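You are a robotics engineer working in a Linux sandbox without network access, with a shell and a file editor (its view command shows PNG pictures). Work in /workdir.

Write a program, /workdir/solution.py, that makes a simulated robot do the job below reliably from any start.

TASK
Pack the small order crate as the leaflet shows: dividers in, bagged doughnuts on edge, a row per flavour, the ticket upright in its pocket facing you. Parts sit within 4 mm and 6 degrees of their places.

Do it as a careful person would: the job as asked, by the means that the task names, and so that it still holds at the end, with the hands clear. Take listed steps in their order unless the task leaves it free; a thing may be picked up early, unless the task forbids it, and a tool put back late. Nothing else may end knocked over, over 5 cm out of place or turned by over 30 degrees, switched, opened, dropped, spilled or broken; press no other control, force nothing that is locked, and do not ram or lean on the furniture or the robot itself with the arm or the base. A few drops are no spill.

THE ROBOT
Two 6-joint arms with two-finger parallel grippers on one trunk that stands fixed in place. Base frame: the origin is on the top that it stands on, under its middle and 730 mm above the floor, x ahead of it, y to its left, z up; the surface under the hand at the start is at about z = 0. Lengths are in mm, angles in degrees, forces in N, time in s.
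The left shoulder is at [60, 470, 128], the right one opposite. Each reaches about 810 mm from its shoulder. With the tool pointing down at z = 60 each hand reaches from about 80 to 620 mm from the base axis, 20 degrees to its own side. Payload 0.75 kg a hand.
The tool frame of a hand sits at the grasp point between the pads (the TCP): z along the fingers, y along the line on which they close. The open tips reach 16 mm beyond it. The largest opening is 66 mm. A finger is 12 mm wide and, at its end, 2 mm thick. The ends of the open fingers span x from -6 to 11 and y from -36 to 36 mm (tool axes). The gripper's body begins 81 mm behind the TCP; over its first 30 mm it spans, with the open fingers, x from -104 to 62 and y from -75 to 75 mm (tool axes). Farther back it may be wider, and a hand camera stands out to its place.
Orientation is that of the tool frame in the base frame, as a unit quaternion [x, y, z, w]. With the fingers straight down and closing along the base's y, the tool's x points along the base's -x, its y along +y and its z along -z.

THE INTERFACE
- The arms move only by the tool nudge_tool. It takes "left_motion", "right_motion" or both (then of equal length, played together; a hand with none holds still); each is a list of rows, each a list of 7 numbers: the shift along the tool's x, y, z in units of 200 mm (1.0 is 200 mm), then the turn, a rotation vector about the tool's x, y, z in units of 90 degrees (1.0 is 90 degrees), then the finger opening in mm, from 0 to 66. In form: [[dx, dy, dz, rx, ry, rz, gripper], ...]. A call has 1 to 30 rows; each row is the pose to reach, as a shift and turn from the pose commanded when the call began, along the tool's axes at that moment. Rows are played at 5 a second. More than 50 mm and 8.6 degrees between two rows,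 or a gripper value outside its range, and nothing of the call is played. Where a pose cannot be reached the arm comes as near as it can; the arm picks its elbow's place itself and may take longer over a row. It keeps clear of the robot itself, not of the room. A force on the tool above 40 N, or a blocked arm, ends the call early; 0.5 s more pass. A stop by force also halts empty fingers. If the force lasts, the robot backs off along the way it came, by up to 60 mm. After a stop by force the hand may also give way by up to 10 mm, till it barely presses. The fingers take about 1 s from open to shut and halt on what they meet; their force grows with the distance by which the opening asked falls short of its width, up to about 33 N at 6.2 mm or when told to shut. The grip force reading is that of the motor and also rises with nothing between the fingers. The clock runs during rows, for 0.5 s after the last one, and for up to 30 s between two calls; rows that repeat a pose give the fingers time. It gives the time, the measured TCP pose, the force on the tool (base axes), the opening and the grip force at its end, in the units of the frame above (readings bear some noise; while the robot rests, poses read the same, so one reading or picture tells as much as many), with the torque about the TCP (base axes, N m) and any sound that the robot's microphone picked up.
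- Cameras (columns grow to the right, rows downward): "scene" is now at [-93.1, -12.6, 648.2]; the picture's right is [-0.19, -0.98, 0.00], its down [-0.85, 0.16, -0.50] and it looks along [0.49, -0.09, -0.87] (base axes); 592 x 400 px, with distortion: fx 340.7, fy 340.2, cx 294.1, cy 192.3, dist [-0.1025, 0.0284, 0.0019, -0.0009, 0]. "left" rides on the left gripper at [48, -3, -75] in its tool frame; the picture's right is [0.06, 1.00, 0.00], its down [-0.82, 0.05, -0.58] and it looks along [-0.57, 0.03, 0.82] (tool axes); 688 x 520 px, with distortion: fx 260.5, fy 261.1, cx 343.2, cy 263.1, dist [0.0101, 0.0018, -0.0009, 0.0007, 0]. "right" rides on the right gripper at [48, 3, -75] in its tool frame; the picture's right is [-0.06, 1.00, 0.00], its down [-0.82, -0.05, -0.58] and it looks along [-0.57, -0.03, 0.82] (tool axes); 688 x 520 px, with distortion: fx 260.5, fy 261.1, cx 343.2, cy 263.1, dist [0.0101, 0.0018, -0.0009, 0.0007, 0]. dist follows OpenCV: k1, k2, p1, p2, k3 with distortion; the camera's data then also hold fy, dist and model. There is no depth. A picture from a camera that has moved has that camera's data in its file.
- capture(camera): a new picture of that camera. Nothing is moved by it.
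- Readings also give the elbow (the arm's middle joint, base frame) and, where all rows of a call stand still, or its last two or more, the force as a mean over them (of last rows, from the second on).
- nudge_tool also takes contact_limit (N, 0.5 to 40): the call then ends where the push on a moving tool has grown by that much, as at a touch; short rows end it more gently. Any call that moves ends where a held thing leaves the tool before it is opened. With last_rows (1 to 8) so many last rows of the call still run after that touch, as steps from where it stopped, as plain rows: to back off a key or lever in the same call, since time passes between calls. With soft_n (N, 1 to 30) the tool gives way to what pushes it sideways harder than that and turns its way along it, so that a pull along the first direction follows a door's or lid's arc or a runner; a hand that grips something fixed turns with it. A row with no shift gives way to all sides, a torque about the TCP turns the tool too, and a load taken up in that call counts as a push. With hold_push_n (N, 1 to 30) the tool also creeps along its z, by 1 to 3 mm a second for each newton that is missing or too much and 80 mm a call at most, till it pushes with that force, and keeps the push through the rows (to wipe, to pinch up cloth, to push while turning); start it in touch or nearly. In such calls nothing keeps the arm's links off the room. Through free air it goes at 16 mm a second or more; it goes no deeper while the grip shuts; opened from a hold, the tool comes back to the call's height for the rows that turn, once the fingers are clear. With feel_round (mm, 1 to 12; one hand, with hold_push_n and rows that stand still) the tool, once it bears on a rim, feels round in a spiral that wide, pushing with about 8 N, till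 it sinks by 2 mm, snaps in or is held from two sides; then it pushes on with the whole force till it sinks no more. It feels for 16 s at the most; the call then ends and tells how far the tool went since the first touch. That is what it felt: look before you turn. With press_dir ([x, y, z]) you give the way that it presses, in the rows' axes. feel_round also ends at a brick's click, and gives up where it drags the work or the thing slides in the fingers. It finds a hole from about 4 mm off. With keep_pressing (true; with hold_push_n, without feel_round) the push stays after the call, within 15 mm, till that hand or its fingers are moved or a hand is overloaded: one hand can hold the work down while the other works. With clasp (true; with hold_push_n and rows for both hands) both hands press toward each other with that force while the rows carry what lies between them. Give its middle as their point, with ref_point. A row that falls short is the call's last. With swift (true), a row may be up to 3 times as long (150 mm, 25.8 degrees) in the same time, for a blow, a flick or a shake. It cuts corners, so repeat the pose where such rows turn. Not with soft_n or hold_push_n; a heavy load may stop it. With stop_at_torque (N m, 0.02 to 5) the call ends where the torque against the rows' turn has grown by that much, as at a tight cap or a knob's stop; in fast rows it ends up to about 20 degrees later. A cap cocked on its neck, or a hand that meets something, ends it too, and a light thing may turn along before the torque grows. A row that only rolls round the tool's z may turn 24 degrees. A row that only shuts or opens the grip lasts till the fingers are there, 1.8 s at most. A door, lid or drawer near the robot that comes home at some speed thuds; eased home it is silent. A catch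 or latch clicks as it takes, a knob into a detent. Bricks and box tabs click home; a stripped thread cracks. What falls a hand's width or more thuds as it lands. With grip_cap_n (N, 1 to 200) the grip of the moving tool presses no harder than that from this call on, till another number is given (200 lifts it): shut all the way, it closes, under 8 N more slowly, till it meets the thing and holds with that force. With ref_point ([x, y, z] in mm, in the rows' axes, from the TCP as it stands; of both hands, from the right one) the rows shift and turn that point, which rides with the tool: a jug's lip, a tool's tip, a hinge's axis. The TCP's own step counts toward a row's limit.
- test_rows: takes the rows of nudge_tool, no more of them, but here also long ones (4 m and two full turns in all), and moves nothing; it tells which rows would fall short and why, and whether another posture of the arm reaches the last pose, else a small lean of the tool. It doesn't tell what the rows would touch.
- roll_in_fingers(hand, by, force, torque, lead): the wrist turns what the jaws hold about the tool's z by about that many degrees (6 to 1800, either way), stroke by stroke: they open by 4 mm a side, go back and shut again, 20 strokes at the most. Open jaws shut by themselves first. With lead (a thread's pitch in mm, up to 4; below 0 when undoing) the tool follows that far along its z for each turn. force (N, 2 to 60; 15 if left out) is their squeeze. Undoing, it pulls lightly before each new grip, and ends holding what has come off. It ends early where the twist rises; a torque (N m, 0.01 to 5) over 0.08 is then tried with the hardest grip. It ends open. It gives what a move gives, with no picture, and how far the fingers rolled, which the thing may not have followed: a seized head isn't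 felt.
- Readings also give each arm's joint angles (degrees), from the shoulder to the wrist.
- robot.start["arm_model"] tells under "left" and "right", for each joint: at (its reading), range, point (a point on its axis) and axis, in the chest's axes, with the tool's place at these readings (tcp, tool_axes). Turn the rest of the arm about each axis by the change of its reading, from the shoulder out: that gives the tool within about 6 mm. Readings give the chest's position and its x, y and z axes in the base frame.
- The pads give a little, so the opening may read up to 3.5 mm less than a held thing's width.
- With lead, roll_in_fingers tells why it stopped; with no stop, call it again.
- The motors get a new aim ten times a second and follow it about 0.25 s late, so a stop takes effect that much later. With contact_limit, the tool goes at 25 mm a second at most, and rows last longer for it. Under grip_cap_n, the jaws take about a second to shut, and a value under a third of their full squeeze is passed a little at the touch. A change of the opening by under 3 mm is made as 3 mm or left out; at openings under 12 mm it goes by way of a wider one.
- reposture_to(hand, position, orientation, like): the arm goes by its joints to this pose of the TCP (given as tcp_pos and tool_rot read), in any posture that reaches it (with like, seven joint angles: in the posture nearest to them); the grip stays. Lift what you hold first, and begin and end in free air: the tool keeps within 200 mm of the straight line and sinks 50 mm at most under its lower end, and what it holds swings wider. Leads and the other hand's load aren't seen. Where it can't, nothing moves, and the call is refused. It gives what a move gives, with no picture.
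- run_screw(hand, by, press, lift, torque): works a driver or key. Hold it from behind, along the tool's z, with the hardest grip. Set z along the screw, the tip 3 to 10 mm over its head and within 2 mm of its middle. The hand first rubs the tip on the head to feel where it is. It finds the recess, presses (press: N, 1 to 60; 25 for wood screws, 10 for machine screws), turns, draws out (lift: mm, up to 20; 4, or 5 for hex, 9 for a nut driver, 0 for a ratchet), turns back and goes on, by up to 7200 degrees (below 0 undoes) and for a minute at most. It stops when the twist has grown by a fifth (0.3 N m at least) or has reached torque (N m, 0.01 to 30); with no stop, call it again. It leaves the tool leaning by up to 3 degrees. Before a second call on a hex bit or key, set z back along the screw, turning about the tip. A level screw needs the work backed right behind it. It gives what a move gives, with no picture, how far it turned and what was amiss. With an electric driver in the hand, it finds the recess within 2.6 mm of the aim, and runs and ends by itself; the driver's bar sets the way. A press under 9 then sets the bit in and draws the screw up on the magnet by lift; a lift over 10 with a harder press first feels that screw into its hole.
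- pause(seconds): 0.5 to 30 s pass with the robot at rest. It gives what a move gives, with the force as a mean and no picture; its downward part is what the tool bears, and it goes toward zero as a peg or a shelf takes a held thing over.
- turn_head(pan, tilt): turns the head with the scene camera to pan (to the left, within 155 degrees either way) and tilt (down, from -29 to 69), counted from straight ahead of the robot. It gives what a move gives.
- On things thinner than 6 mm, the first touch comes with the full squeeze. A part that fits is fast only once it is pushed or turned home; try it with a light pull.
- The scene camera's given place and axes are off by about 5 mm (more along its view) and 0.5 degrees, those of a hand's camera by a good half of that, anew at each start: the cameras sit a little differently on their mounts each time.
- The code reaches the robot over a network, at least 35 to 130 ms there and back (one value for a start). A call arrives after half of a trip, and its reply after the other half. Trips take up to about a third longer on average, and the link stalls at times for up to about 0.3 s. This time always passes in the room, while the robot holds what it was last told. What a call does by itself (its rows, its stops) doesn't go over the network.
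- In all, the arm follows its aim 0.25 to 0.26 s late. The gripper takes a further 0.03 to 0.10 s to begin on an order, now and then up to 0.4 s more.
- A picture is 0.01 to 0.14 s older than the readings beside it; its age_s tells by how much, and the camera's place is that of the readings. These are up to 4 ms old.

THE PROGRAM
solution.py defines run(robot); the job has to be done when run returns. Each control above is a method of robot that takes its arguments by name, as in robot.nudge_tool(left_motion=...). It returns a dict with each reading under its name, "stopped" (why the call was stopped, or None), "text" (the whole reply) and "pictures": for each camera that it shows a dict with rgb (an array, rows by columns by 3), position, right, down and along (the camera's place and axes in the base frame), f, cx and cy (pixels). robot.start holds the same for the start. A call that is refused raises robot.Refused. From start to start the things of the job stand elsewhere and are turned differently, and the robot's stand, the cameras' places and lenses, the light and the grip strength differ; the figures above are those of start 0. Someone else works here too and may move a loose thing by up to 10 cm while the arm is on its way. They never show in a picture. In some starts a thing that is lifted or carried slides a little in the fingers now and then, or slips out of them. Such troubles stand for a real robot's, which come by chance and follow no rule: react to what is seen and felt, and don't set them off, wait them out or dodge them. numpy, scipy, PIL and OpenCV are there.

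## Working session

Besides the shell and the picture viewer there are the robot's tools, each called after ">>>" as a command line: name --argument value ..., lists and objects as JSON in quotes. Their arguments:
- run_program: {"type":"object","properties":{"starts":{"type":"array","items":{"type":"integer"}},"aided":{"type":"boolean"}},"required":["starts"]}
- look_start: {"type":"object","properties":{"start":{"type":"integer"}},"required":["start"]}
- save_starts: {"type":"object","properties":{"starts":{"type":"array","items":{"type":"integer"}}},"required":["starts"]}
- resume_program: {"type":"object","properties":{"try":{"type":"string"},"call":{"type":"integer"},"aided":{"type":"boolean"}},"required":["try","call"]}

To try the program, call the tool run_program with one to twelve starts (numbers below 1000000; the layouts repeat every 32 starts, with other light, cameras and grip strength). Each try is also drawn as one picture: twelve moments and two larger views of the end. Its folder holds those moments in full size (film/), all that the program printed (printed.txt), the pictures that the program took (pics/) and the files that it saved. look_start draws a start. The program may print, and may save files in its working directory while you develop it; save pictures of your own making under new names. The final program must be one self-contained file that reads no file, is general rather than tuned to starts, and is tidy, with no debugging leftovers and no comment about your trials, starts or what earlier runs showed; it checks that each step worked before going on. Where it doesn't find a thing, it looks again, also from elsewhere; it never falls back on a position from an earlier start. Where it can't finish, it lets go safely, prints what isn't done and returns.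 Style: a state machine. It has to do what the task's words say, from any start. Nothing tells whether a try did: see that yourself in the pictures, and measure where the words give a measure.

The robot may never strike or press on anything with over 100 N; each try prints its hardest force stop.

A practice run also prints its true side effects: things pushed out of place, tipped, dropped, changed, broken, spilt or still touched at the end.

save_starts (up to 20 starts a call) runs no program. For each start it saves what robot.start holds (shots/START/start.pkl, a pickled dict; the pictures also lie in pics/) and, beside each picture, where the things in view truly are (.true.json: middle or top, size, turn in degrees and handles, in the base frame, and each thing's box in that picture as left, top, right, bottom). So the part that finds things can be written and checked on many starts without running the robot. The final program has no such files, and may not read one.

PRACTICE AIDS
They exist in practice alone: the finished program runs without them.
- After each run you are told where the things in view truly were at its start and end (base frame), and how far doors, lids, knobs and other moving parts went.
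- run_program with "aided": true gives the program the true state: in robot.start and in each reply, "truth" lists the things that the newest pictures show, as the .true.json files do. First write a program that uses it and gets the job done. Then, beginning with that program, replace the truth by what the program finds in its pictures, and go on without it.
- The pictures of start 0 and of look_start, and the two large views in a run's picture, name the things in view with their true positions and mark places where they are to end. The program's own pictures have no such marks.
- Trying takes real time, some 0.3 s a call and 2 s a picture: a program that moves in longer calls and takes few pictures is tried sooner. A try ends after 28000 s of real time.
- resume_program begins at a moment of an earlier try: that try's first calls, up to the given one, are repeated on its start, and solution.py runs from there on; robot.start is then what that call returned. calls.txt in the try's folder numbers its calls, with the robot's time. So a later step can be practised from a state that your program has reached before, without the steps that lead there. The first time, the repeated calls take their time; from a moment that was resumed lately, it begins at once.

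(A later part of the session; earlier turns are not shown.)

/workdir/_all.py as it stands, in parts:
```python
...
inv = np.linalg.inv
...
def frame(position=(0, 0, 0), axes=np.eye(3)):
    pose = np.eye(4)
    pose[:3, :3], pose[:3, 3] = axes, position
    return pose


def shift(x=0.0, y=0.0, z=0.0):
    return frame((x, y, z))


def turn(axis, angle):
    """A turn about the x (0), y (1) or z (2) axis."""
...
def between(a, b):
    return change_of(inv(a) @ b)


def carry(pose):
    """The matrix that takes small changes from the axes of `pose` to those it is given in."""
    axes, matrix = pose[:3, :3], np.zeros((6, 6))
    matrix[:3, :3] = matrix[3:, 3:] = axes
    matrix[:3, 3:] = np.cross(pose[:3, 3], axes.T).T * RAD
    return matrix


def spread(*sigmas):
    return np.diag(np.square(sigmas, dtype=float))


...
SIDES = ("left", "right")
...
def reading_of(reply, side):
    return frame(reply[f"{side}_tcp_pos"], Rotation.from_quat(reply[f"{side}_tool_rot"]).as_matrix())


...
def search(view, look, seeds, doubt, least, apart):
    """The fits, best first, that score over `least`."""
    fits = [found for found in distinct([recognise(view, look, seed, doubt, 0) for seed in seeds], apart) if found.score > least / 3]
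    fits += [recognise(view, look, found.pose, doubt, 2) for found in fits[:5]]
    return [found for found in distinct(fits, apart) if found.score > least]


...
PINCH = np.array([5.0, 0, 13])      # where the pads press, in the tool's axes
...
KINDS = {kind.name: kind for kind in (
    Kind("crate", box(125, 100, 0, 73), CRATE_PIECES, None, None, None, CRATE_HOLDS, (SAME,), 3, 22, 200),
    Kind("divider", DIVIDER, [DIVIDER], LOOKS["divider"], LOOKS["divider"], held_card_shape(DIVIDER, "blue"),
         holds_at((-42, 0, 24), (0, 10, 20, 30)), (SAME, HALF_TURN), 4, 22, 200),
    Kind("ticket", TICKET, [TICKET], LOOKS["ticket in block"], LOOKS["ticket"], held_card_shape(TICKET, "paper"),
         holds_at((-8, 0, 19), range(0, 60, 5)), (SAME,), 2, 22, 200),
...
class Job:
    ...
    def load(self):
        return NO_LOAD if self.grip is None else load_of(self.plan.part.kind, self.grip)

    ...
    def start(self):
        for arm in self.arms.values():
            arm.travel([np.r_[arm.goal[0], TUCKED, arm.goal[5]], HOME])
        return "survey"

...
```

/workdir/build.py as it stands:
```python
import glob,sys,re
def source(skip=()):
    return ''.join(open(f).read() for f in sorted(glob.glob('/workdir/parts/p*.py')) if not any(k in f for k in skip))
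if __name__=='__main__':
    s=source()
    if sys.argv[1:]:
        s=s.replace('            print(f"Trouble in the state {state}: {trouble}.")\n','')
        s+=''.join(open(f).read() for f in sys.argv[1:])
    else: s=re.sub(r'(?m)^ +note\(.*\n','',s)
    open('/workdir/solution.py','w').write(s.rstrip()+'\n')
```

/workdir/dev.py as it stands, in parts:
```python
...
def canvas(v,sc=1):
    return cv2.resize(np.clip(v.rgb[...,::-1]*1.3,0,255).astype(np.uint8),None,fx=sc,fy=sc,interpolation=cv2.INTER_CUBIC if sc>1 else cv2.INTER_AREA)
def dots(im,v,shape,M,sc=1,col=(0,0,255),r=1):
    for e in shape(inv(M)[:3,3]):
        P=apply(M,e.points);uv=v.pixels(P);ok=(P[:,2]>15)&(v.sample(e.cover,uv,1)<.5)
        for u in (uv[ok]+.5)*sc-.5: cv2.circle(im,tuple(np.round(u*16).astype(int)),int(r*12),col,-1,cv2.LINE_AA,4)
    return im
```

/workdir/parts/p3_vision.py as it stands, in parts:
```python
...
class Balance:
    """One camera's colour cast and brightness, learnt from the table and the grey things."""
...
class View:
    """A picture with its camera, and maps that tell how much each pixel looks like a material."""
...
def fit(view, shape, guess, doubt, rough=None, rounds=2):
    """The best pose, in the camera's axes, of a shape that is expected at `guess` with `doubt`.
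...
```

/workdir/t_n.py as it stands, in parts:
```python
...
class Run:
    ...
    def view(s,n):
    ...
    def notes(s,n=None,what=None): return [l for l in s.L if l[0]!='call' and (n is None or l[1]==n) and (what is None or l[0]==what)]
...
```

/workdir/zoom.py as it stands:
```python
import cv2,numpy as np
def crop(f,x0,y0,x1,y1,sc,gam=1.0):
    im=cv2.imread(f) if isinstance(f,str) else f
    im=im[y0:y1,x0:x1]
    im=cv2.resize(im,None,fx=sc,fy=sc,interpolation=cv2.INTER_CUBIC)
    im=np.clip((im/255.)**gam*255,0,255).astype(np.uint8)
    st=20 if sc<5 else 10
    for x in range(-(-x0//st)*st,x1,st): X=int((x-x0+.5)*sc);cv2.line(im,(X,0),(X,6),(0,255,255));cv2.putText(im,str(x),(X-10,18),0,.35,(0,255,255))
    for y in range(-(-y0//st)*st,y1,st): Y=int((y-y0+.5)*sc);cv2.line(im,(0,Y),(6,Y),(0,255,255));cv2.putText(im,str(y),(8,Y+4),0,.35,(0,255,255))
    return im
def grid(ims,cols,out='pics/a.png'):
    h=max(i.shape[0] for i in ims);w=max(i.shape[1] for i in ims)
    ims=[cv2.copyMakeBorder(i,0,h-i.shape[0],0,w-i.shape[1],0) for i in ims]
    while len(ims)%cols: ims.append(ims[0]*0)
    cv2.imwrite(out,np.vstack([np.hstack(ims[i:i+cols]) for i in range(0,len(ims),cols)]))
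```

```bash
cd /workdir && cat parts/p1_geometry.py parts/p2_kinematics.py; cat t_log.py
```

```text
"""Packs the small order crate: dividers, three rows of doughnuts, the ticket.

Lengths are in mm and angles in degrees. A pose is a 4x4 matrix, and a small change of
a pose is a 6-vector (shift, rotation vector) in the axes of that pose.
"""
from collections import Counter, namedtuple
from contextlib import suppress
from functools import cached_property
from itertools import product

import cv2
import numpy as np
from scipy.optimize import linear_sum_assignment
from scipy.spatial.transform import Rotation

# ---------------------------------------------------------------------------- geometry

X, Y, Z = np.eye(3)
RAD = np.pi / 180
inv = np.linalg.inv
norm = np.linalg.norm


def frame(position=(0, 0, 0), axes=np.eye(3)):
    pose = np.eye(4)
    pose[:3, :3], pose[:3, 3] = axes, position
    return pose


def shift(x=0.0, y=0.0, z=0.0):
    return frame((x, y, z))


def turn(axis, angle):
    """A turn about the x (0), y (1) or z (2) axis."""
    pose = np.eye(4)
    i, j = (axis + 1) % 3, (axis + 2) % 3
    pose[i, i] = pose[j, j] = np.cos(angle * RAD)
    pose[j, i] = np.sin(angle * RAD)
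    pose[i, j] = -pose[j, i]
    return pose


def standing(x, y, z, yaw):
    return shift(x, y, z) @ turn(2, yaw)


def yaw_of(pose):
    return np.arctan2(pose[1, 0], pose[0, 0]) / RAD


def levelled(pose, like):
    """A pose with the height and the tilt of another."""
    return standing(*pose[:2, 3], like[2, 3], yaw_of(pose @ inv(like))) @ frame(axes=like[:3, :3])


def tilt_of(direction):
    """The angle from straight up."""
    return np.arccos(np.clip(direction[2], -1, 1)) / RAD


def wrap(angle, period=360):
    return (angle + period / 2) % period - period / 2


def apply(pose, points):
    return np.asarray(points, float) @ pose[:3, :3].T + pose[:3, 3]


def moved(change):
    return frame(change[:3], cv2.Rodrigues(np.asarray(change[3:], float) * RAD)[0])


def change_of(pose):
    return np.r_[pose[:3, 3], Rotation.from_matrix(pose[:3, :3]).as_rotvec(degrees=True)]


def between(a, b):
    return change_of(inv(a) @ b)


def carry(pose):
    """The matrix that takes small changes from the axes of `pose` to those it is given in."""
    axes, matrix = pose[:3, :3], np.zeros((6, 6))
    matrix[:3, :3] = matrix[3:, 3:] = axes
    matrix[:3, 3:] = np.cross(pose[:3, 3], axes.T).T * RAD
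    return matrix


def spread(*sigmas):
    return np.diag(np.square(sigmas, dtype=float))


def ramp(value, low, high):
    """0 at `low`, 1 at `high`, clipped beyond."""
    return np.clip((value - low) / (high - low), 0, 1)


def unit(vectors):
    return vectors / (norm(vectors, axis=-1, keepdims=True) + 1e-9)


# ---------------------------------------------------------------------------- the arms' geometry

SIDES = ("left", "right")
SHOULDERS = {"left": np.array([60.0, 470, 128]), "right": np.array([60.0, -470, 128])}
UPPER_ARM, FOREARM, HAND = np.array([59.55, 0, 300]), 300.0, 199.7
JOINT_LOW = np.array([-170, -99, 20, -170, 12, -170])
JOINT_HIGH = np.array([170, 66, 172, 170, 122, 170])
DOWN = turn(1, 180)


def links(side, joints):
    """The frames of the shoulder, the elbow, the wrist and the tool."""
    shoulder = frame(SHOULDERS[side]) @ turn(2, joints[0]) @ turn(1, joints[1])
    elbow = shoulder @ frame(UPPER_ARM) @ turn(1, joints[2])
    wrist = elbow @ shift(z=FOREARM) @ turn(2, joints[3]) @ turn(1, joints[4])
    return shoulder, elbow, wrist, wrist @ turn(2, joints[5]) @ shift(z=HAND)


def tool_at(side, joints):
    return links(side, joints)[-1]


def joints_at(side, tool):
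    """The elbow-up posture for a pose of the tool; the arm is stretched where that is too far."""
    wrist = tool[:3, 3] - HAND * tool[:3, 2] - SHOULDERS[side]
    upper, kink = norm(UPPER_ARM), np.arctan2(UPPER_ARM[0], UPPER_ARM[2])
    bend = np.arccos(np.clip((wrist @ wrist - upper ** 2 - FOREARM ** 2) / (2 * upper * FOREARM), -1, 1))
    lean = np.arctan2(norm(wrist[:2]), wrist[2]) - np.arctan2(FOREARM * np.sin(bend), upper + FOREARM * np.cos(bend))
    waist, shoulder, elbow = np.array([np.arctan2(wrist[1], wrist[0]), lean - kink, bend + kink]) / RAD
    rest = (turn(2, waist) @ turn(1, shoulder + elbow)).T @ tool
    hand = np.arctan2(rest[1, 2], rest[0, 2]), np.arccos(np.clip(rest[2, 2], -1, 1)), np.arctan2(rest[2, 1], -rest[2, 0])
    return np.r_[waist, shoulder, elbow, np.array(hand) / RAD]


def within_limits(joints):
    return bool(((joints > JOINT_LOW) & (joints < JOINT_HIGH)).all())


def reading_of(reply, side):
    return frame(reply[f"{side}_tcp_pos"], Rotation.from_quat(reply[f"{side}_tool_rot"]).as_matrix())


class Calibration:
    """A Kalman filter over what the readings leave out, and over the crate's place.

    For each arm it holds the error of its foot, of its joints' zeros and of its camera's mount,
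    and for the head that of its camera's mount.
    """
    ARM = [1.5, 1.5, 1.5, 0.35, 0.35, 0.1, 1.2, 0.5, 0.7, 3.0, 1.0, 2.5, 2.0, 2.3, 3.3, 0.2, 0.2, 0.2]
    FOOT, ZEROS, MOUNT = slice(0, 6), slice(6, 12), slice(12, 18)
    HEAD, CRATE = slice(36, 42), slice(42, 45)
    UNMODELLED = spread(0.6, 0.6, 0.6, 0.13, 0.13, 0.13)

    def __init__(self, mounts):
        self.mounts = mounts
        self.state = np.zeros(45)
        self.doubt = spread(*self.ARM, *self.ARM, 3.5, 3.5, 7, 0.55, 0.55, 0.5, 1, 1, 1)

    def part(self, side, which):
        return self.state[18 * SIDES.index(side):][which]

    def tool(self, side, joints):
        return moved(self.part(side, self.FOOT)) @ tool_at(side, joints + self.part(side, self.ZEROS))

    def joints(self, side, tool):
        return joints_at(side, inv(moved(self.part(side, self.FOOT))) @ tool) - self.part(side, self.ZEROS)

    def mount(self, side):
        return self.mounts[side] @ moved(self.part(side, self.MOUNT))

    def camera(self, view):
        if view.camera == "scene":
            return view.stated @ moved(self.state[self.HEAD])
        joints = joints_at(view.camera, view.stated @ inv(self.mounts[view.camera]))
        return self.tool(view.camera, joints) @ self.mount(view.camera)

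    def correct(self, view):
        view.pose, view.doubt, _ = self.expect(lambda: self.camera(view), self.UNMODELLED)
        return view

    def crate(self):
        x, y, yaw = self.state[self.CRATE]
        return standing(x, y, 0, yaw)

    def set_crate(self, pose, sigma, sigma_yaw):
        self.state[self.CRATE] = *pose[:2, 3], yaw_of(pose)
        self.doubt[self.CRATE, :] = self.doubt[:, self.CRATE] = 0
        self.loosen_crate(sigma, sigma_yaw)

    def loosen_crate(self, sigma, sigma_yaw):
        self.doubt[self.CRATE, self.CRATE] += spread(sigma, sigma, sigma_yaw)

    def expect(self, model, noise):
        """The pose that `model` gives for the present state, its doubt, and its slopes over the state."""
        pose, slopes = model(), np.zeros((6, len(self.state)))
        for k in range(len(self.state)):
            self.state[k] += 0.01
            slopes[:, k] = between(pose, model()) / 0.01
            self.state[k] -= 0.01
        return pose, slopes @ self.doubt @ slopes.T + noise, slopes

    def learn(self, expected, seen):
        """Takes in a fit that began from what `expect` gave."""
        pose, doubt, slopes = expected
        gain = self.doubt @ slopes.T @ inv(doubt)
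        self.state += gain @ between(pose, seen.pose)
        self.doubt -= gain @ (doubt - seen.doubt) @ gain.T


import sys,glob,re
for run in sys.argv[1].split(','):
  for d in sorted(glob.glob('runs/%s*'%run)):
    L=open(d+'/notes.txt').read().split('\n');print('==',d)
    on=False
    for l in L:
        if re.search('DROPPED|TROUBLE',l): on=True
        if on and re.search(r'DROPPED|TROUBLE|examine|scoop|stroke|plan|map|reply|carried|Error|File',l) : print(l[:230])
        if on and re.search(r'check',l): on=False; print(l[:100])
```

```bash
cd /workdir && cat > t_heldstat.py <<'E'
import glob,re,sys,collections,numpy as np
S=collections.defaultdict(list);F=collections.defaultdict(list);C=collections.defaultdict(list)
for run in sys.argv[1].split(','):
  for d in sorted(glob.glob('runs/%s*'%run)):
    k=None
    for l in open(d+'/notes.txt'):
        m=re.match(r'\[\d+\] (\w+) (.*)',l)
        if not m: continue
        w,r=m.groups()
        if w=='plan': k=r.split()[0]
        if w=='held': S[k].append(float(r.split()[0]))
        if w=='feet': F[k].append(max(map(float,r.strip('[] \n').split())))
        if w=='check': C[re.sub('the (near|middle|far|left|right) ','',r.split(' 0.')[0])].append(float(re.search(r'score (\S+)',r).group(1)))
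np.set_printoptions(precision=2,suppress=True,linewidth=200)
for n,D in (('held',S),('feet',F),('check',C)):
  for k,v in D.items(): v=np.sort(v); print(n,k,len(v),v[:6],np.median(v).round(2),v[-6:])
E
python t_heldstat.py 034,035; grep -h "check.*\(divider\|ticket\)" runs/034_*/notes.txt | cut -c1-150 | awk 'NR%4==0' | head -30
```

```text
held divider 85 [0.   0.   0.   0.01 0.01 0.04] 0.41 [0.64 0.64 0.64 0.66 0.67 0.69]
held strawberry 100 [0.   0.   0.04 0.23 0.24 0.26] 0.72 [0.83 0.85 0.86 0.86 0.89 0.91]
held chocolate 85 [0.03 0.03 0.03 0.03 0.03 0.03] 0.6 [0.75 0.77 0.78 0.8  0.8  0.81]
held pineapple 61 [0.6  0.62 0.63 0.64 0.64 0.64] 0.71 [0.78 0.79 0.8  0.81 0.85 0.85]
held ticket 16 [0.62 0.63 0.66 0.7  0.71 0.84] 0.86 [0.89 0.9  0.9  0.91 0.91 0.95]
feet divider 41 [-14.  -13.9 -13.8 -13.8 -13.8 -13.5] -12.5 [-6.5 -5.6 -4.7 -3.2 -1.3 32.6]
feet strawberry 49 [-18.8 -18.3 -15.8 -15.1 -15.1 -15.1] -13.1 [-2.7 -2.7 -2.6 -2.3 -2.1 -1.9]
feet chocolate 41 [-17.2 -16.  -14.9 -14.8 -14.8 -14.8] -12.8 [-11.9 -11.5 -11.5 -11.2 -11.2 -10.9]
feet pineapple 29 [-15.  -14.6 -14.6 -13.7 -13.6 -13.2] -12.7 [-12.1 -12.  -12.  -11.9 -11.8 -11.5]
feet ticket 8 [-15.5 -13.7 -13.6 -13.3 -11.2 -10.7] -12.25 [-13.6 -13.3 -11.2 -10.7 -10.3  -7.8]
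check divider 46 [0.19 0.19 0.2  0.21 0.22 0.22] 0.72 [0.83 0.85 0.86 0.86 0.88 0.89]
check strawberry doughnut 68 [0.33 0.34 0.34 0.36 0.36 0.37] 0.44 [0.51 0.52 0.53 0.53 0.54 0.55]
check chocolate doughnut 61 [0.26 0.26 0.28 0.3  0.3  0.31] 0.41 [0.49 0.49 0.5  0.5  0.51 0.52]
check pineapple doughnut 56 [0.33 0.36 0.36 0.39 0.39 0.4 ] 0.51 [0.6  0.61 0.61 0.61 0.62 0.68]
check the ticket 17 [0.62 0.68 0.7  0.7  0.73 0.75] 0.78 [0.84 0.84 0.86 0.92 0.93 0.93]
[426] check the left divider 0.48 score 0.20 [-0.  -0.1  0.2] true-err [ 0.  -0.3 -0.8 -0.2] tilt 0
[188] check the left divider 0.85 score 0.85 [-0.3 -0.2  0.1] true-err [-0.5 -0.7 -0.5 -0. ] tilt 0
[714] check the ticket 0.78 score 0.78 [ 0.9 -0.7 -0.1] true-err [-0.8  0.5 -0.   0. ] tilt 0
[53] check the right divider 0.67 score 0.66 [ 1.   0.5 -0.1] true-err [-0.9 -0.5 -0.6 -0. ] tilt 0
[395] check the ticket 0.83 score 0.83 [-0.1  0.8  0.1] true-err [-0.3  0.1 -0.2 -0. ] tilt 0
[50] check the right divider 0.80 score 0.80 [-0.1 -0.2 -0.4] true-err [ 0.4  0.6 -0.4  0. ] tilt 0
[400] check the right divider 0.82 score 0.82 [ 0.7  0.4 -0.2] true-err [ 0.4  0.6 -0.6  0. ] tilt 0
[386] check the ticket 0.92 score 0.92 [-0.3 -0.2 -0.3] true-err [ 1.   1.2 -0.1  0. ] tilt 0
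[52] check the left divider 0.73 score 0.73 [ 0.2 -0.1 -0.2] true-err [ 0.8 -0.4 -0.6 -1. ] tilt 0
[51] check the left divider 0.54 score 0.51 [-0.1  2.1 -0. ] true-err [-0.4 -0.6 -0.4 -0. ] tilt 0
[387] check the ticket 0.93 score 0.93 [ 0.8 -0.1 -0.5] true-err [ 0.8  0.  -0.1 -0. ] tilt 0
```

```bash
cd /workdir && for d in runs/034_* runs/035_*; do awk -v d=$d '/\] plan/{k=$3} /\] held/{ if ($3<0.3) print d,k,$0} /\] feet/{ if ($0 ~ /(^|[ \[])-?[0-7]\.[0-9]?[] ]/ || $0 ~ /32\./) print d,k,$0}' $d/notes.txt | cut -c6-190 | head -14; done
```

```text
034_start20 strawberry [244] feet [-3.4 -2.7]
034_start20 strawberry [255] feet [-2.8 -2.6]
034_start20 strawberry [264] feet [-3.1 -2.7]
034_start20 strawberry [273] feet [-3.  -2.3]
034_start20 strawberry [282] feet [-3.4 -2.1]
034_start20 strawberry [292] held 0.26 [ 0.3  7.9 -1.8] slid +14.9 [ 0.3  7.9 -1.8] true-err [-1.1  2.  -8.3 -0.1] tilt 0
034_start20 strawberry [292] feet [-2.9 -1.9]
034_start20 strawberry [296] held 0.24 [-0.1  0.6 -0. ] slid +2.5 [ 0.2  0.7 -0.2] true-err [-1.   1.9 -0.3  0.1] tilt 1
034_start20 strawberry [302] held 0.04 [0.1 0.  0. ] slid -0.0 [ 0.6 -0.3  0.6] true-err [  0.6   1.3 -13.9  -0.1] tilt 0
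034_start20 strawberry [313] held 0.00 [-0. -0. -0.] slid +3.6 [-3.8  1.7 -4.2] true-err [  0.7   2.5 -20.3   0.5] tilt 4
034_start21 divider [62] held 0.28 [-0.4 -3.7  2.5] slid +10.2 [-0.4 -3.7  2.5] true-err [11.5 -0.4 -0.4  0.3] tilt 0
034_start21 divider [69] held 0.22 [-3.4 -7.3  7.4] slid +8.9 [-3.4 -7.3  7.4] true-err [14.8  0.3  0.7 -0.3] tilt 6
034_start21 divider [69] feet [ -3.2 -25.1]
034_start21 divider [78] feet [ -6.5 -17.6]
034_start21 divider [94] feet [ -5.6 -18.8]
034_start21 divider [104] held 0.01 [ 0.  0. -0.] slid +4.7 [  5.8   8.5 -12.4] true-err [24.3 -0.2  2.7  0.2] tilt 24
034_start21 divider [109] held 0.00 [ 0.  0. -0.] slid +3.7 [-11.6 -13.7  20. ] true-err [23.9  0.4  2.8 -0. ] tilt 23
034_start21 divider [119] held 0.23 [ 3.7  8.9 -8.7] slid +6.4 [ 3.7  8.9 -8.7] true-err [27.3 -0.4  4.6 -0.1] tilt 28
034_start21 divider [124] held 0.00 [ 0.  0. -0.] slid +2.7 [  5.6  16.2 -19.4] true-err [32.7  0.2  8.3  0. ] tilt 36
034_start21 divider [134] held 0.01 [ 0.  0. -0.] slid +3.7 [  5.4   9.2 -13.1] true-err [30.3  0.6  7.1 -0. ] tilt 32
034_start21 divider [139] held 0.26 [  5.5  14.8 -18.2] slid +8.3 [  5.5  14.8 -18.2] true-err [29.4  0.1  6.8 -0. ] tilt 32
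034_start21 divider [139] feet [-25.1  32.6]
034_start21 divider [143] held 0.04 [0. 0. 0.] slid +3.4 [  5.5  14.6 -18.1] true-err [40.8 -0.2 10.   0. ] tilt 51
034_start21 divider [157] held 0.00 [-0.  0. -0.] slid +0.8 [-11.2 -14.   20. ] true-err [31.3 38.1 10.8 -5.5] tilt 50
034_start24 divider [64] held 0.27 [-0.8 -0.1 -0. ] slid +12.9 [-0.4 -0.9 -0.6] true-err [ 0.7  0.1  0.  -0.1] tilt 0
034_start24 divider [93] held 0.26 [-0.5 -0.1 -0. ] slid +12.0 [-0.1 -1.4 -0.7] true-err [-0.2  0.2  0.9  0.8] tilt 0
034_start27 ticket [379] feet [-10.4  -7.8]
034_start29 strawberry [102] held 0.00 [-0.  0.  0.] slid +3.9 [  5.8   1.3 -20. ] true-err [-1.9 -3.3 56.2  7. ] tilt 0
035_start11 divider [98] feet [ -1.3 -40.3]
035_start11 divider [107] feet [ -4.7 -22. ]
035_start11 divider [117] held 0.08 [-0. -0.  0.] slid +1.4 [-11.5 -11.9  19.7] true-err [25.2  0.2 -0.8  0.3] tilt 17
035_start11 divider [122] held 0.05 [-0. -0.  0.] slid +1.6 [-12.  -12.7  20.3] true-err [25.4 -0.7 -0.2 -0.2] tilt 17
035_start11 divider [132] held 0.04 [-0.  0.  0.] slid +3.1 [ 4.1  9.  -8.8] true-err [29.4  0.6  0.6  0.5] tilt 28
035_start11 divider [139] held 0.06 [-0.  0.  0.] slid -0.0 [-0.  0.  0.] true-err [30.2 -0.1  0.2  0.8] tilt 27
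035_start11 divider [149] held 0.09 [-0.  0.  0.] slid -0.0 [-0. -0.  0.] true-err [31.4 -0.  -0.   1. ] tilt 29
035_start11 divider [154] held 0.06 [-0.  0.  0.] slid +0.2 [-11.8 -12.9  20. ] true-err [30.7 -0.9  0.8  0. ] tilt 29
035_start11 divider [164] held 0.09 [-0.  0.  0.] slid +0.2 [-11.8 -12.9  20. ] true-err [31.4  1.1  0.8  0.2] tilt 30
035_start11 divider [169] held 0.07 [-0.  0.  0.] slid +3.9 [  7.5  20.7 -24. ] true-err [30.6  1.   0.4  1. ] tilt 30
035_start11 divider [179] held 0.21 [-14.7 -16.1  23.8] slid +6.2 [-14.7 -16.1  23.8] true-err [32.9 -0.1  0.4  0.9] tilt 32
035_start11 divider [184] held 0.25 [-0.  -0.1  0. ] slid -0.0 [-0.1 -0.1  0.2] true-err [21.9 -0.9 -6.3  0.1] tilt 8
035_start11 divider [222] held 0.23 [  9.6  13.  -19. ] slid +7.8 [  9.6  13.  -19. ] true-err [ 30.1  -0.3 -43.3  -0.1] tilt 11
035_start11 divider [227] held 0.10 [  6.2  16.9 -20. ] slid +5.4 [  6.2  16.9 -20. ] true-err [ 28.3   0.5 -42.6   0.1] tilt 30
035_start8 strawberry [372] held 0.23 [-0.3 -0.2 -0. ] slid +37.8 [-0.1 -2.7  0.4] true-err [ 1.   1.6  2.7 -0.4] tilt 1
```

```bash
cd /workdir && grep -v reply runs/034_start20/notes.txt | awk -F'[][]' '$2>=170 && $2<=345' | cut -c1-170 | head -90
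```

```text
      chocolate [251.8 399.5] true-err [ 1.6  1.6  0.  -4.9] tilt 0 
      blueberry [315.4 121.3] true-err [ 2.2 -1.5  0.   0.9] tilt 0 
      ticket [173.7 350.6] true-err [-2.6  0.4  0.   3.3] tilt 0
      chocolate [250.9 398.3] true-err [ 1.1  3.   0.  -6.6] tilt 0 
      blueberry [315.3 121.6] true-err [480.6  69.7   0.    3.9] tilt 0 
      ticket [173.3 350.7] true-err [-2.8  0.   0.   2.5] tilt 0
      chocolate [252.  400.8] true-err [ 2.6  0.8  0.  -3.1] tilt 0 
      blueberry [315.9 122.7]  
      ticket [172.3 350. ] true-err [-2.3 -1.2  0.   1.1] tilt 0
[173] crate right 0.82 [-0.1 -1.   0.3 -0.  -0.1  0. ]
[173] held 0.37 [ 0.2 -0.   0. ] slid +11.8 [-0.2 -1.1  0.5] true-err [-0.3 -0.1  0.8 -0. ] tilt 0
[180] hover [ 0.  -0.7 -0.  -0.2 -0.   0.1]
[182] held 0.38 [-0. -0.  0.] slid +11.6 [-0.5 -1.1  0.7] true-err [-0.8 -0.1  0.3  0.1] tilt 0
[182] feet [-12.8 -12.8]
[182] entered True [-0.2 -0.5 52.9 -0.   0.   0.1] w 2.8
[183] seated True [-0.4  0.1  1.3  0.2  0.1  0.3] w 2.8
[188] crate right 0.78 [ 0.6 -0.1  0.3 -0.  -0.1 -0. ]
[188] check the left divider 0.85 score 0.85 [-0.3 -0.2  0.1] true-err [-0.5 -0.7 -0.5 -0. ] tilt 0
[188] plan strawberry [459.2 312.6] left lean 0 True cost 0.0 the near strawberry doughnut true-err [4.4 1.6 0.  0. ] tilt 0
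[192] part 0.60 score 0.58 [-5.4  2.9  0.   0.   0.   0.4] true-err [-1.   4.5  0.   0.4] tilt 0
[195] part 0.58 score 0.54 [-0.1  0.8  0.   0.   0.   1.1] true-err [-1.1  5.4  0.   1.5] tilt 0
[200] grasp 40.6
[205] crate left 0.63 [-1.9  0.1 -0.6  0.   0.1  0.1]
[205] held 0.71 [ 0.3 -3.5 -0.2] slid +37.9 [ 0.3 -3.5 -0.2] true-err [ 0.6 -1.5  1.5 -0.2] tilt 1
[212] hover [-0.5 -1.3  1.7 -0.5 -0.1  0.1]
[214] held 0.64 [-0.2 -7.2  0.4] slid +38.7 [-0.2 -7.2  0.4] true-err [ 0.8 -1.4  4.8  0.1] tilt 1
[214] feet [-18.8 -19.3]
[214] entered True [-0.2 -2.  56.5 -0.5  0.4  0.1] w 40.6
[215] seated True [ 0.3 -2.2  0.1 -0.3 -0.3  0.1] w 40.6
[220] crate left 0.69 [-0.7 -0.1 -0.5  0.1  0.  -0.1]
[220] check the near strawberry doughnut 0.50 score 0.47 [ 0.9 -3.1  1.1] true-err [-0.1  2.5 -1.  -1. ] tilt 0
[220] plan strawberry [142.6 149.1] left lean 0 True cost 0.0 the near strawberry doughnut true-err [ 1.2  3.3  0.  -1.4] tilt 0
[222] part 0.57 score 0.56 [-0.3  0.6  0.   0.   0.   0.5] true-err [ 0.9  4.   0.  -0.9] tilt 0
[225] part 0.56 score 0.52 [ 0.1 -0.8  0.   0.   0.  -0.1] true-err [ 0.9  3.2  0.  -1. ] tilt 0
[230] grasp 40.6
[235] crate left 0.65 [-0.6  0.  -0.1  0.   0.  -0.1]
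[235] held 0.76 [-0.  -0.1 -0. ] slid -0.1 [-0.  -0.3 -0.2] true-err [-2.3  1.5 -0.5  0.3] tilt 0
[242] hover [-0.4  0.1 -0.3 -0.   0.1 -0.2]
[244] held 0.56 [ 0.8  5.2 -1.4] slid +36.9 [ 0.8  5.2 -1.4] true-err [-2.5  1.1 -6.3 -0.1] tilt 0
[244] feet [-3.4 -2.7]
[244] entered False [-1.7 -0.4 72.6 -0.  -0.6 -0.1] w 40.9
[244] seated False [-1.7 -0.4 72.6 -0.  -0.6 -0.1] w 40.9
[248] crate left 0.63 [ 0. -0. -0.  0.  0.  0.]
[248] held 0.51 [-0.   0.3 -0. ] slid +6.3 [0.1 1.  0.4] true-err [-2.3  1.1 -1.5 -0. ] tilt 1
[253] hover [-0.6  0.3 -0.5  0.1  0.   0.2]
[255] held 0.54 [ 0.4  7.2 -0.6] slid +37.5 [ 0.4  7.2 -0.6] true-err [-1.9  1.5 -7.9  0.1] tilt 0
[255] feet [-2.8 -2.6]
[255] entered False [-0.5  2.  73.   0.  -0.2  0.2] w 40.9
[255] seated False [-0.5  2.  73.   0.  -0.2  0.2] w 40.9
[259] crate left 0.61 [-0.5  0.2 -0.   0.   0.   0. ]
[259] held 0.54 [-0.   0.1  0. ] slid +1.3 [0.  0.6 0.5] true-err [-2.1  1.5 -1.2  0.2] tilt 0
[262] hover [ 0.5 -0.1  0.1 -0.3 -0.  -0.2]
[264] held 0.43 [ 0.5  7.8 -0.7] slid +29.3 [ 0.5  7.8 -0.7] true-err [-2.5  1.3 -8.8 -0.1] tilt 0
[264] feet [-3.1 -2.7]
[264] entered False [ 0.  -1.1 72.7 -0.2 -0.3 -0.1] w 40.9
[264] seated False [ 0.  -1.1 72.7 -0.2 -0.3 -0.1] w 40.9
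[268] crate left 0.67 [ 1.   0.3 -0.   0.   0.   0.1]
[268] held 0.41 [-0.1  0.2 -0. ] slid +0.4 [ 0.   0.4 -0. ] true-err [-0.7  1.7 -0.8 -0. ] tilt 0
[271] hover [ 0.5  0.3 -0.9 -0.  -0.2  0. ]
[273] held 0.41 [ 0.6  5.2 -1. ] slid +25.9 [ 0.6  5.2 -1. ] true-err [-2.   1.5 -5.8 -0.1] tilt 0
[273] feet [-3.  -2.3]
[273] entered False [-0.2  0.1 73.1  0.  -0.5 -0. ] w 40.9
[273] seated False [-0.2  0.1 73.1  0.  -0.5 -0. ] w 40.9
[277] crate left 0.64 [ 0.1  0.   0.  -0.  -0.   0.1]
[277] held 0.38 [-0.   0.2 -0. ] slid +2.0 [ 0.   0.3 -0. ] true-err [-0.8  1.2 -0.9 -0.1] tilt 1
[280] hover [ 0.2  0.1 -0.4 -0.  -0.1 -0.3]
[282] held 0.37 [ 0.3  4.9 -1.6] slid +23.5 [ 0.3  4.9 -1.6] true-err [-0.8  1.4 -5.7 -0.1] tilt 0
[282] feet [-3.4 -2.1]
[282] entered False [-2.4 -0.1 72.9 -0.2 -1.  -0.1] w 40.9
[282] seated False [-2.4 -0.1 72.9 -0.2 -1.  -0.1] w 40.9
[286] crate left 0.68 [ 0.1  0.1 -0.  -0.   0.   0. ]
[286] held 0.38 [0.  0.6 0. ] slid +3.1 [0.2 0.8 0.2] true-err [-0.6  1.3 -1.1 -0.2] tilt 1
[289] hover [-0.3  0.7 -0.6  0.4 -0.  -0.2]
[292] held 0.26 [ 0.3  7.9 -1.8] slid +14.9 [ 0.3  7.9 -1.8] true-err [-1.1  2.  -8.3 -0.1] tilt 0
[292] feet [-2.9 -1.9]
[292] entered False [-1.6  2.5 73.3  0.  -0.9 -0.1] w 40.9
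[292] seated False [-1.6  2.5 73.3  0.  -0.9 -0.1] w 40.9
[296] crate left 0.68 [-0.   0.1  0.1  0.  -0.  -0. ]
[296] held 0.24 [-0.1  0.6 -0. ] slid +2.5 [ 0.2  0.7 -0.2] true-err [-1.   1.9 -0.3  0.1] tilt 1
[299] hover [ 0.5  0.3 -0.2  0.3 -0.   0.1]
[302] held 0.04 [0.1 0.  0. ] slid -0.0 [ 0.6 -0.3  0.6] true-err [  0.6   1.3 -13.9  -0.1] tilt 0
[302] feet [-15.8 -16.1]
[302] entered True [-0.4 -1.2 59.7  0.   0.2 -0.1] w 37.1
[308] seated False [-4.1 -2.3 52.  -2.1  1.6 -0.4] w 36.4
[313] held 0.00 [-0. -0. -0.] slid +3.6 [-3.8  1.7 -4.2] true-err [  0.7   2.5 -20.3   0.5] tilt 4
[313] carried true-err [  2.1   4.8 -20.3   0.6] tilt 4
[319] plan strawberry [ 448.3 -359.5] right lean 0 True cost 0.0 the middle strawberry doughnut true-err [ -0.6   5.7   0.  -10.7] tilt 0
[322] part 0.55 score 0.54 [ 2.8 -5.8  0.   0.   0.  10.4] true-err [ 1.1 -0.4  0.  -0.2] tilt 0
[325] part 0.55 score 0.52 [-0.  -0.6  0.   0.   0.   0.2] true-err [ 1. -1.  0. -0.] tilt 0
[330] grasp 40.6
```

```bash
cd /workdir && cat t_n.py dev.py
```

```text
from dev import *
import sys
class Run:
    def __init__(s,run):
        s.dir=glob.glob(f'runs/{run}*')[0];s.L=pickle.load(open(s.dir+'/log.pkl','rb'))
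        fs=[f for f in sorted(glob.glob(s.dir+'/pics/*.png'),key=lambda f:int(os.path.basename(f).split('_')[0])) if not os.path.basename(f).startswith('000')]
        caps=[(l[1],l[3]['camera']) for l in s.L if l[0]=='call' and l[2]=='capture']
        s.files={};k=0
        for n,c in caps:
            while k<len(fs) and c not in os.path.basename(fs[k]): k+=1
            if k<len(fs): s.files[n]=(c,fs[k]);k+=1
        s.bal={}
    def view(s,n):
        c,f=s.files[n]
        if c not in s.bal:
            s.bal[c]=Balance()
            for cc,ff in [x for x in s.files.values() if x[0]==c][:8]: s.bal[c].correct(pic(ff)['rgb'])
        v=View(c,pic(f),s.bal[c])
        for l in s.L:
            if l[0]!='call' and l[1]==n: v.pose,v.doubt=l[3],l[4]
        return v
    def notes(s,n=None,what=None): return [l for l in s.L if l[0]!='call' and (n is None or l[1]==n) and (what is None or l[0]==what)]
    def overlay(s,n,sc=1):
        v=s.view(n);im=canvas(v,sc)
        for l in s.notes(n):
            if not l[5]: continue
            P=l[5][0]
            if l[0]=='crate': dots(im,v,crate_shape,P,sc,(255,0,255))
            elif l[0]=='held': dots(im,v,KINDS[l[7]].held_shape,P,sc,(0,255,255))
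            elif l[0] in('part','check'): dots(im,v,(KINDS[l[7]].loose_look if l[0]=='part' else KINDS[l[7]].packed_look).shape,inv(v.pose)@P,sc,(255,0,0))
        cv2.putText(im,str(n),(5,20),0,.7,(0,255,255),2)
        return im
    def truth(s,n): 
        T=None
        for l in s.L:
            if l[0]=='call' and l[1]<=n: T=l[4].get('truth',T)
        return T
    def reply(s,n): return [l for l in s.L if l[0]=='call' and l[1]==n][0][4]
def true_pose(t):
    n = t["name"]
    if "order crate" in n: return standing(*t["centre"][:2], 0, t["yaw"]) @ shift(y=-3.5)
    return standing(*t["centre"], t["yaw"] + 90 * n.endswith("divider"))
if __name__=='__main__':
    R=Run(sys.argv[1]);sc=float(os.environ.get('SC',1))
    grid([R.overlay(int(n),sc) for n in sys.argv[2:]],int(os.environ.get('C',2)))
import build,json,glob,pickle,time,os
open('/workdir/_all.py','w').write(build.source())
from _all import *
from zoom import crop,grid
np.set_printoptions(precision=2,suppress=True,linewidth=200)
def pic(f):
    d=json.load(open(f.replace('.png','.json')));d['rgb']=cv2.imread(f)[...,::-1].copy();return d
def canvas(v,sc=1):
    return cv2.resize(np.clip(v.rgb[...,::-1]*1.3,0,255).astype(np.uint8),None,fx=sc,fy=sc,interpolation=cv2.INTER_CUBIC if sc>1 else cv2.INTER_AREA)
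def dots(im,v,shape,M,sc=1,col=(0,0,255),r=1):
    for e in shape(inv(M)[:3,3]):
        P=apply(M,e.points);uv=v.pixels(P);ok=(P[:,2]>15)&(v.sample(e.cover,uv,1)<.5)
        for u in (uv[ok]+.5)*sc-.5: cv2.circle(im,tuple(np.round(u*16).astype(int)),int(r*12),col,-1,cv2.LINE_AA,4)
    return im
```

```bash
cd /workdir && export OMP_NUM_THREADS=1 OPENBLAS_NUM_THREADS=1 && cat > t_lost.py <<'E'
from t_n import *
ims=[]
for run,ns in (('034_start21',(104,119,124,143)),('035_start11',(117,132,164,184)),('034_start20',(296,302,313)),('034_start29',(102,))):
    R=Run(run)
    mounts={s:inv(reading_of(pickle.load(open('shots/0/start.pkl','rb')),s))@View(s,pickle.load(open('shots/0/start.pkl','rb'))['pictures'][s],Balance()).stated for s in SIDES}
    for n in ns:
        v=R.view(n);l=R.notes(n,'held')[0];guess=l[6];kind=KINDS[l[7]]
        grip=inv(mounts[v.camera]@guess);pinch=grip@frame(PINCH)
        def fitted(swung,up,along,down,swing,rounds=3):
            doubt = carry(pinch) @ spread(along, 0.2, down, 0.3, swing, 0.3) @ carry(pinch).T
            return fit(v, kind.held_shape, guess @ pinch @ turn(1, swung) @ inv(pinch)@shift(z=up), doubt, rounds=rounds)
        t=time.time()
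        F=[(fitted(a,u,7,6,7),a,u) for a,u in product((0,-17,17,-34,34),(0,15))]
        f,a,u=max(F,key=lambda f:f[0].score)
        print(run,n,kind.name,'old %.2f'%l[5][3],'new %.2f score %.1f'%(f.share,f.score),a,u,between(guess,f.pose)[[0,2,4]],'t %.1f'%(time.time()-t),np.sort([x[0].score for x in F])[-4:])
        ims.append(dots(canvas(v,.6),v,kind.held_shape,f.pose,.6,(0,255,255),2))
grid(ims,4)
E
python t_lost.py
```

```text
034_start21 104 divider old 0.01 new 0.39 score 3.0 17 15 [-5.    2.37 16.28] t 3.4 [-0.6   0.6   1.07  2.96]
034_start21 119 divider old 0.23 new 0.46 score 4.2 17 15 [-6.66  3.52 19.76] t 3.3 [0.7  1.03 2.76 4.18]
034_start21 124 divider old 0.00 new 0.43 score 4.0 34 15 [-12.73  -9.53  32.73] t 3.1 [-4.73 -2.85  2.31  4.01]
034_start21 143 divider old 0.04 new 0.33 score 1.3 34 15 [-14.78  -7.43  38.39] t 3.1 [-4.07 -3.56  0.99  1.29]
035_start11 117 divider old 0.08 new 0.06 score -2.2 34 0 [-22.91 -19.58  33.98] t 3.0 [-5.03 -4.28 -4.   -2.23]
035_start11 132 divider old 0.04 new 0.31 score 0.4 -17 15 [-1.3  14.2  -5.63] t 3.1 [-1.5  -1.19 -0.52  0.39]
035_start11 164 divider old 0.09 new 0.51 score 5.9 34 0 [-23.78 -19.16  35.79] t 3.1 [-4.58 -4.31 -4.17  5.92]
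035_start11 184 divider old 0.25 new 0.51 score 5.9 17 0 [-11.01 -10.94  18.42] t 3.2 [-1.98  1.53  5.03  5.85]
034_start20 296 strawberry old 0.24 new 0.42 score 10.3 0 0 [0.21 0.56 0.82] t 3.1 [-2.42 -1.28 -0.25 10.34]
034_start20 302 strawberry old 0.04 new 0.28 score -0.4 17 15 [ -1.28  14.   -12.47] t 3.1 [-6.96 -6.43 -5.62 -0.4 ]
034_start20 313 strawberry old 0.00 new 0.31 score 1.0 17 15 [ -4.72  12.09 -14.3 ] t 3.1 [-2.99 -2.6  -2.35  1.03]
034_start29 102 strawberry old 0.00 new 0.08 score -4.0 17 0 [ -0.02   1.27 -16.11] t 3.2 [-4.45 -4.36 -4.09 -3.97]
```

View /workdir/pics/a.png

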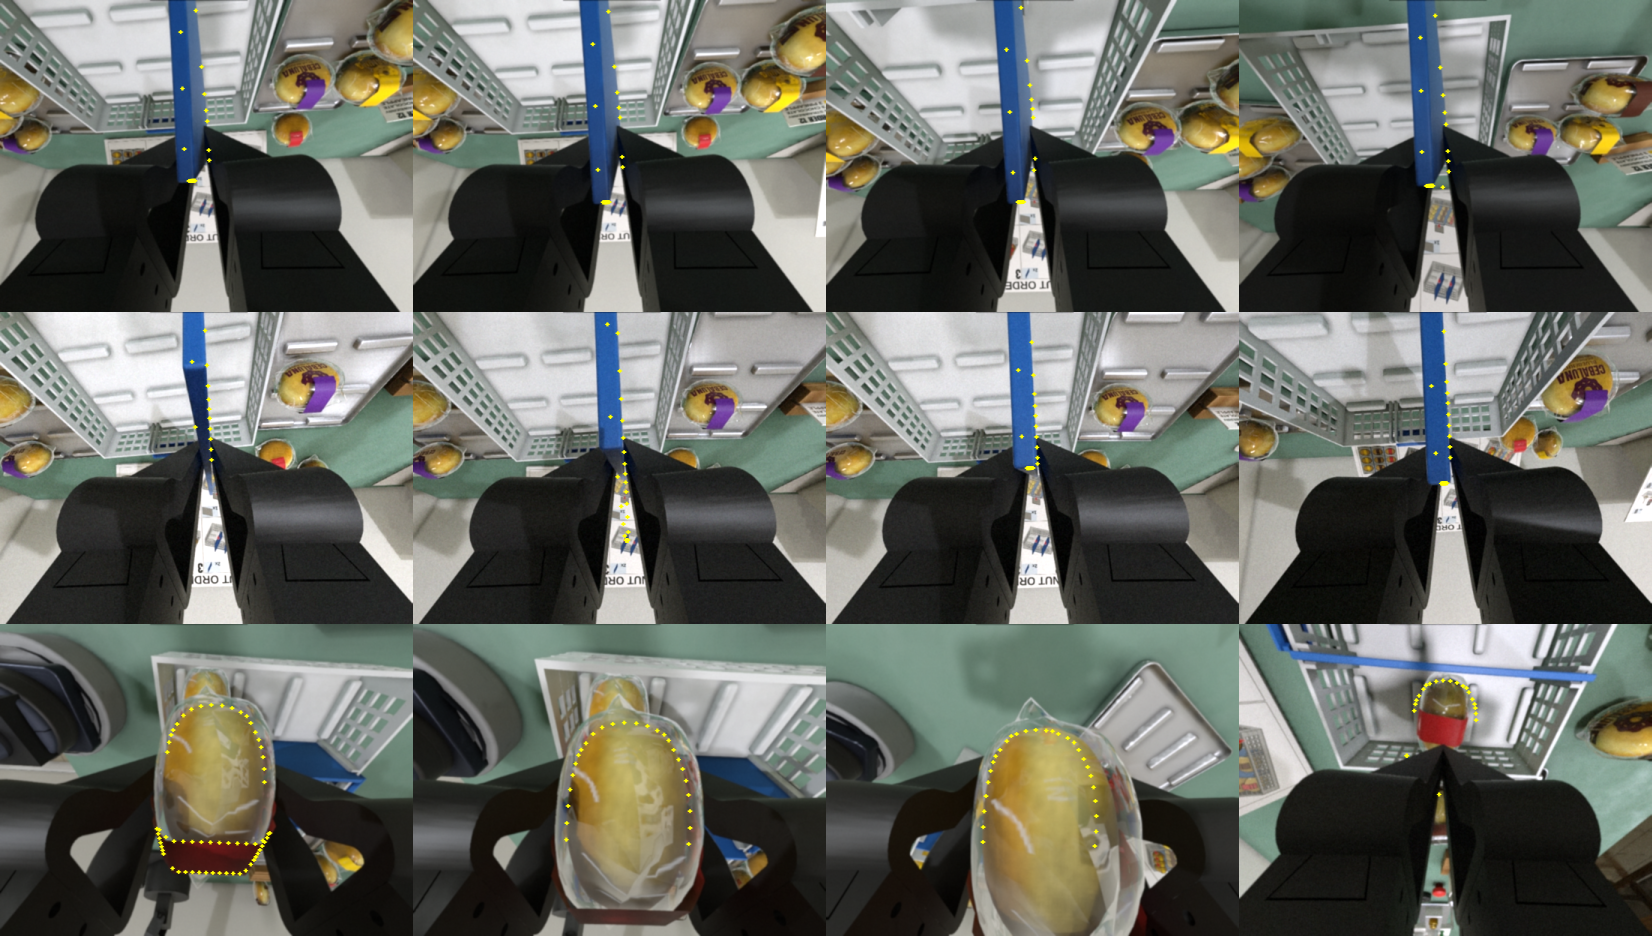

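```bash
cd /workdir && for d in runs/01[56]_* runs/026_* runs/028_* runs/033_* runs/034_* runs/035_*; do [ -f $d/notes.txt ] && awk -v d=$d '/\] plan/{k=substr($3,1,3); s=s" "k":"} /\] entered/{ s=s (($3=="True")?"+":"-")} END{print substr(d,6),s}' $d/notes.txt | sed -E 's/ (str|cho|pin):\+( |$)/ /g; s/ (str|cho|pin):\+( |$)/ /g; s/ [a-z]+:( |$)/ /g;s/ [a-z]+:( |$)/ /g' ; done
```

```text
015_start0  div:+ div:+ str:+ cho:+ tic:+
015_start1  div:++ div:+ cho:+ pin:+ tic:+ 
015_start6  div:+ div:+ str:+ pin:+ tic:+
016_start10  
016_start12  div:+ div:+ cho:+ pin:+ tic:+
016_start18  div:+ div:+++++++ div:+ cho:+ pin:+ tic:+
016_start9  div:+ div:+ cho:+ 
026_start10  div:+ div:+ cho:+ tic:+
026_start11  div:+ div:+ cho:+ 
026_start13  div:+ div:+ cho:+ tic:+
026_start15  div:+ div:+ cho:+ pin:+ tic:+
026_start4  div:+ div:+ cho:+ pin:+ tic:+
026_start5  div:+ div:+ cho:+ pin:+ tic:+ 
028_start48  div:+ div:+ cho:+ tic:+
028_start51  div:+ div:+ cho:+ tic:+
033_start16 
033_start2 
034_start19  div:+ div:+ cho:+ tic:+
034_start20  div:+ div:+ str:------+ cho:+ pin:+ tic:+ 
034_start21  div:-++++-- div: 
034_start22  div:+ div:+ cho:+ 
034_start23  
034_start24  div:+ div:+ cho:+ pin:+ tic:+
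034_start26  div:+ div:+ cho:+ pin:+ tic:+
034_start27  div:+ div:+ cho:+ pin:+ tic:+
034_start28  div:+ div:+ cho:+ pin: pin: 
034_start29  div:+ div:+ cho: 
034_start30  div:+ div:+ cho:+ pin:+ 
034_start31  div:+ div:+ cho:+ pin:+ tic:+
035_start11  div:+ div:+ div:-++++++ div:+ div:+ str: cho:+ cho:+++++++ cho: cho: 
035_start2  div:+ div:+ cho:+ pin: pin: tic:+
035_start8  div:+ div:+ str: str: str: pin:+ tic:+
```

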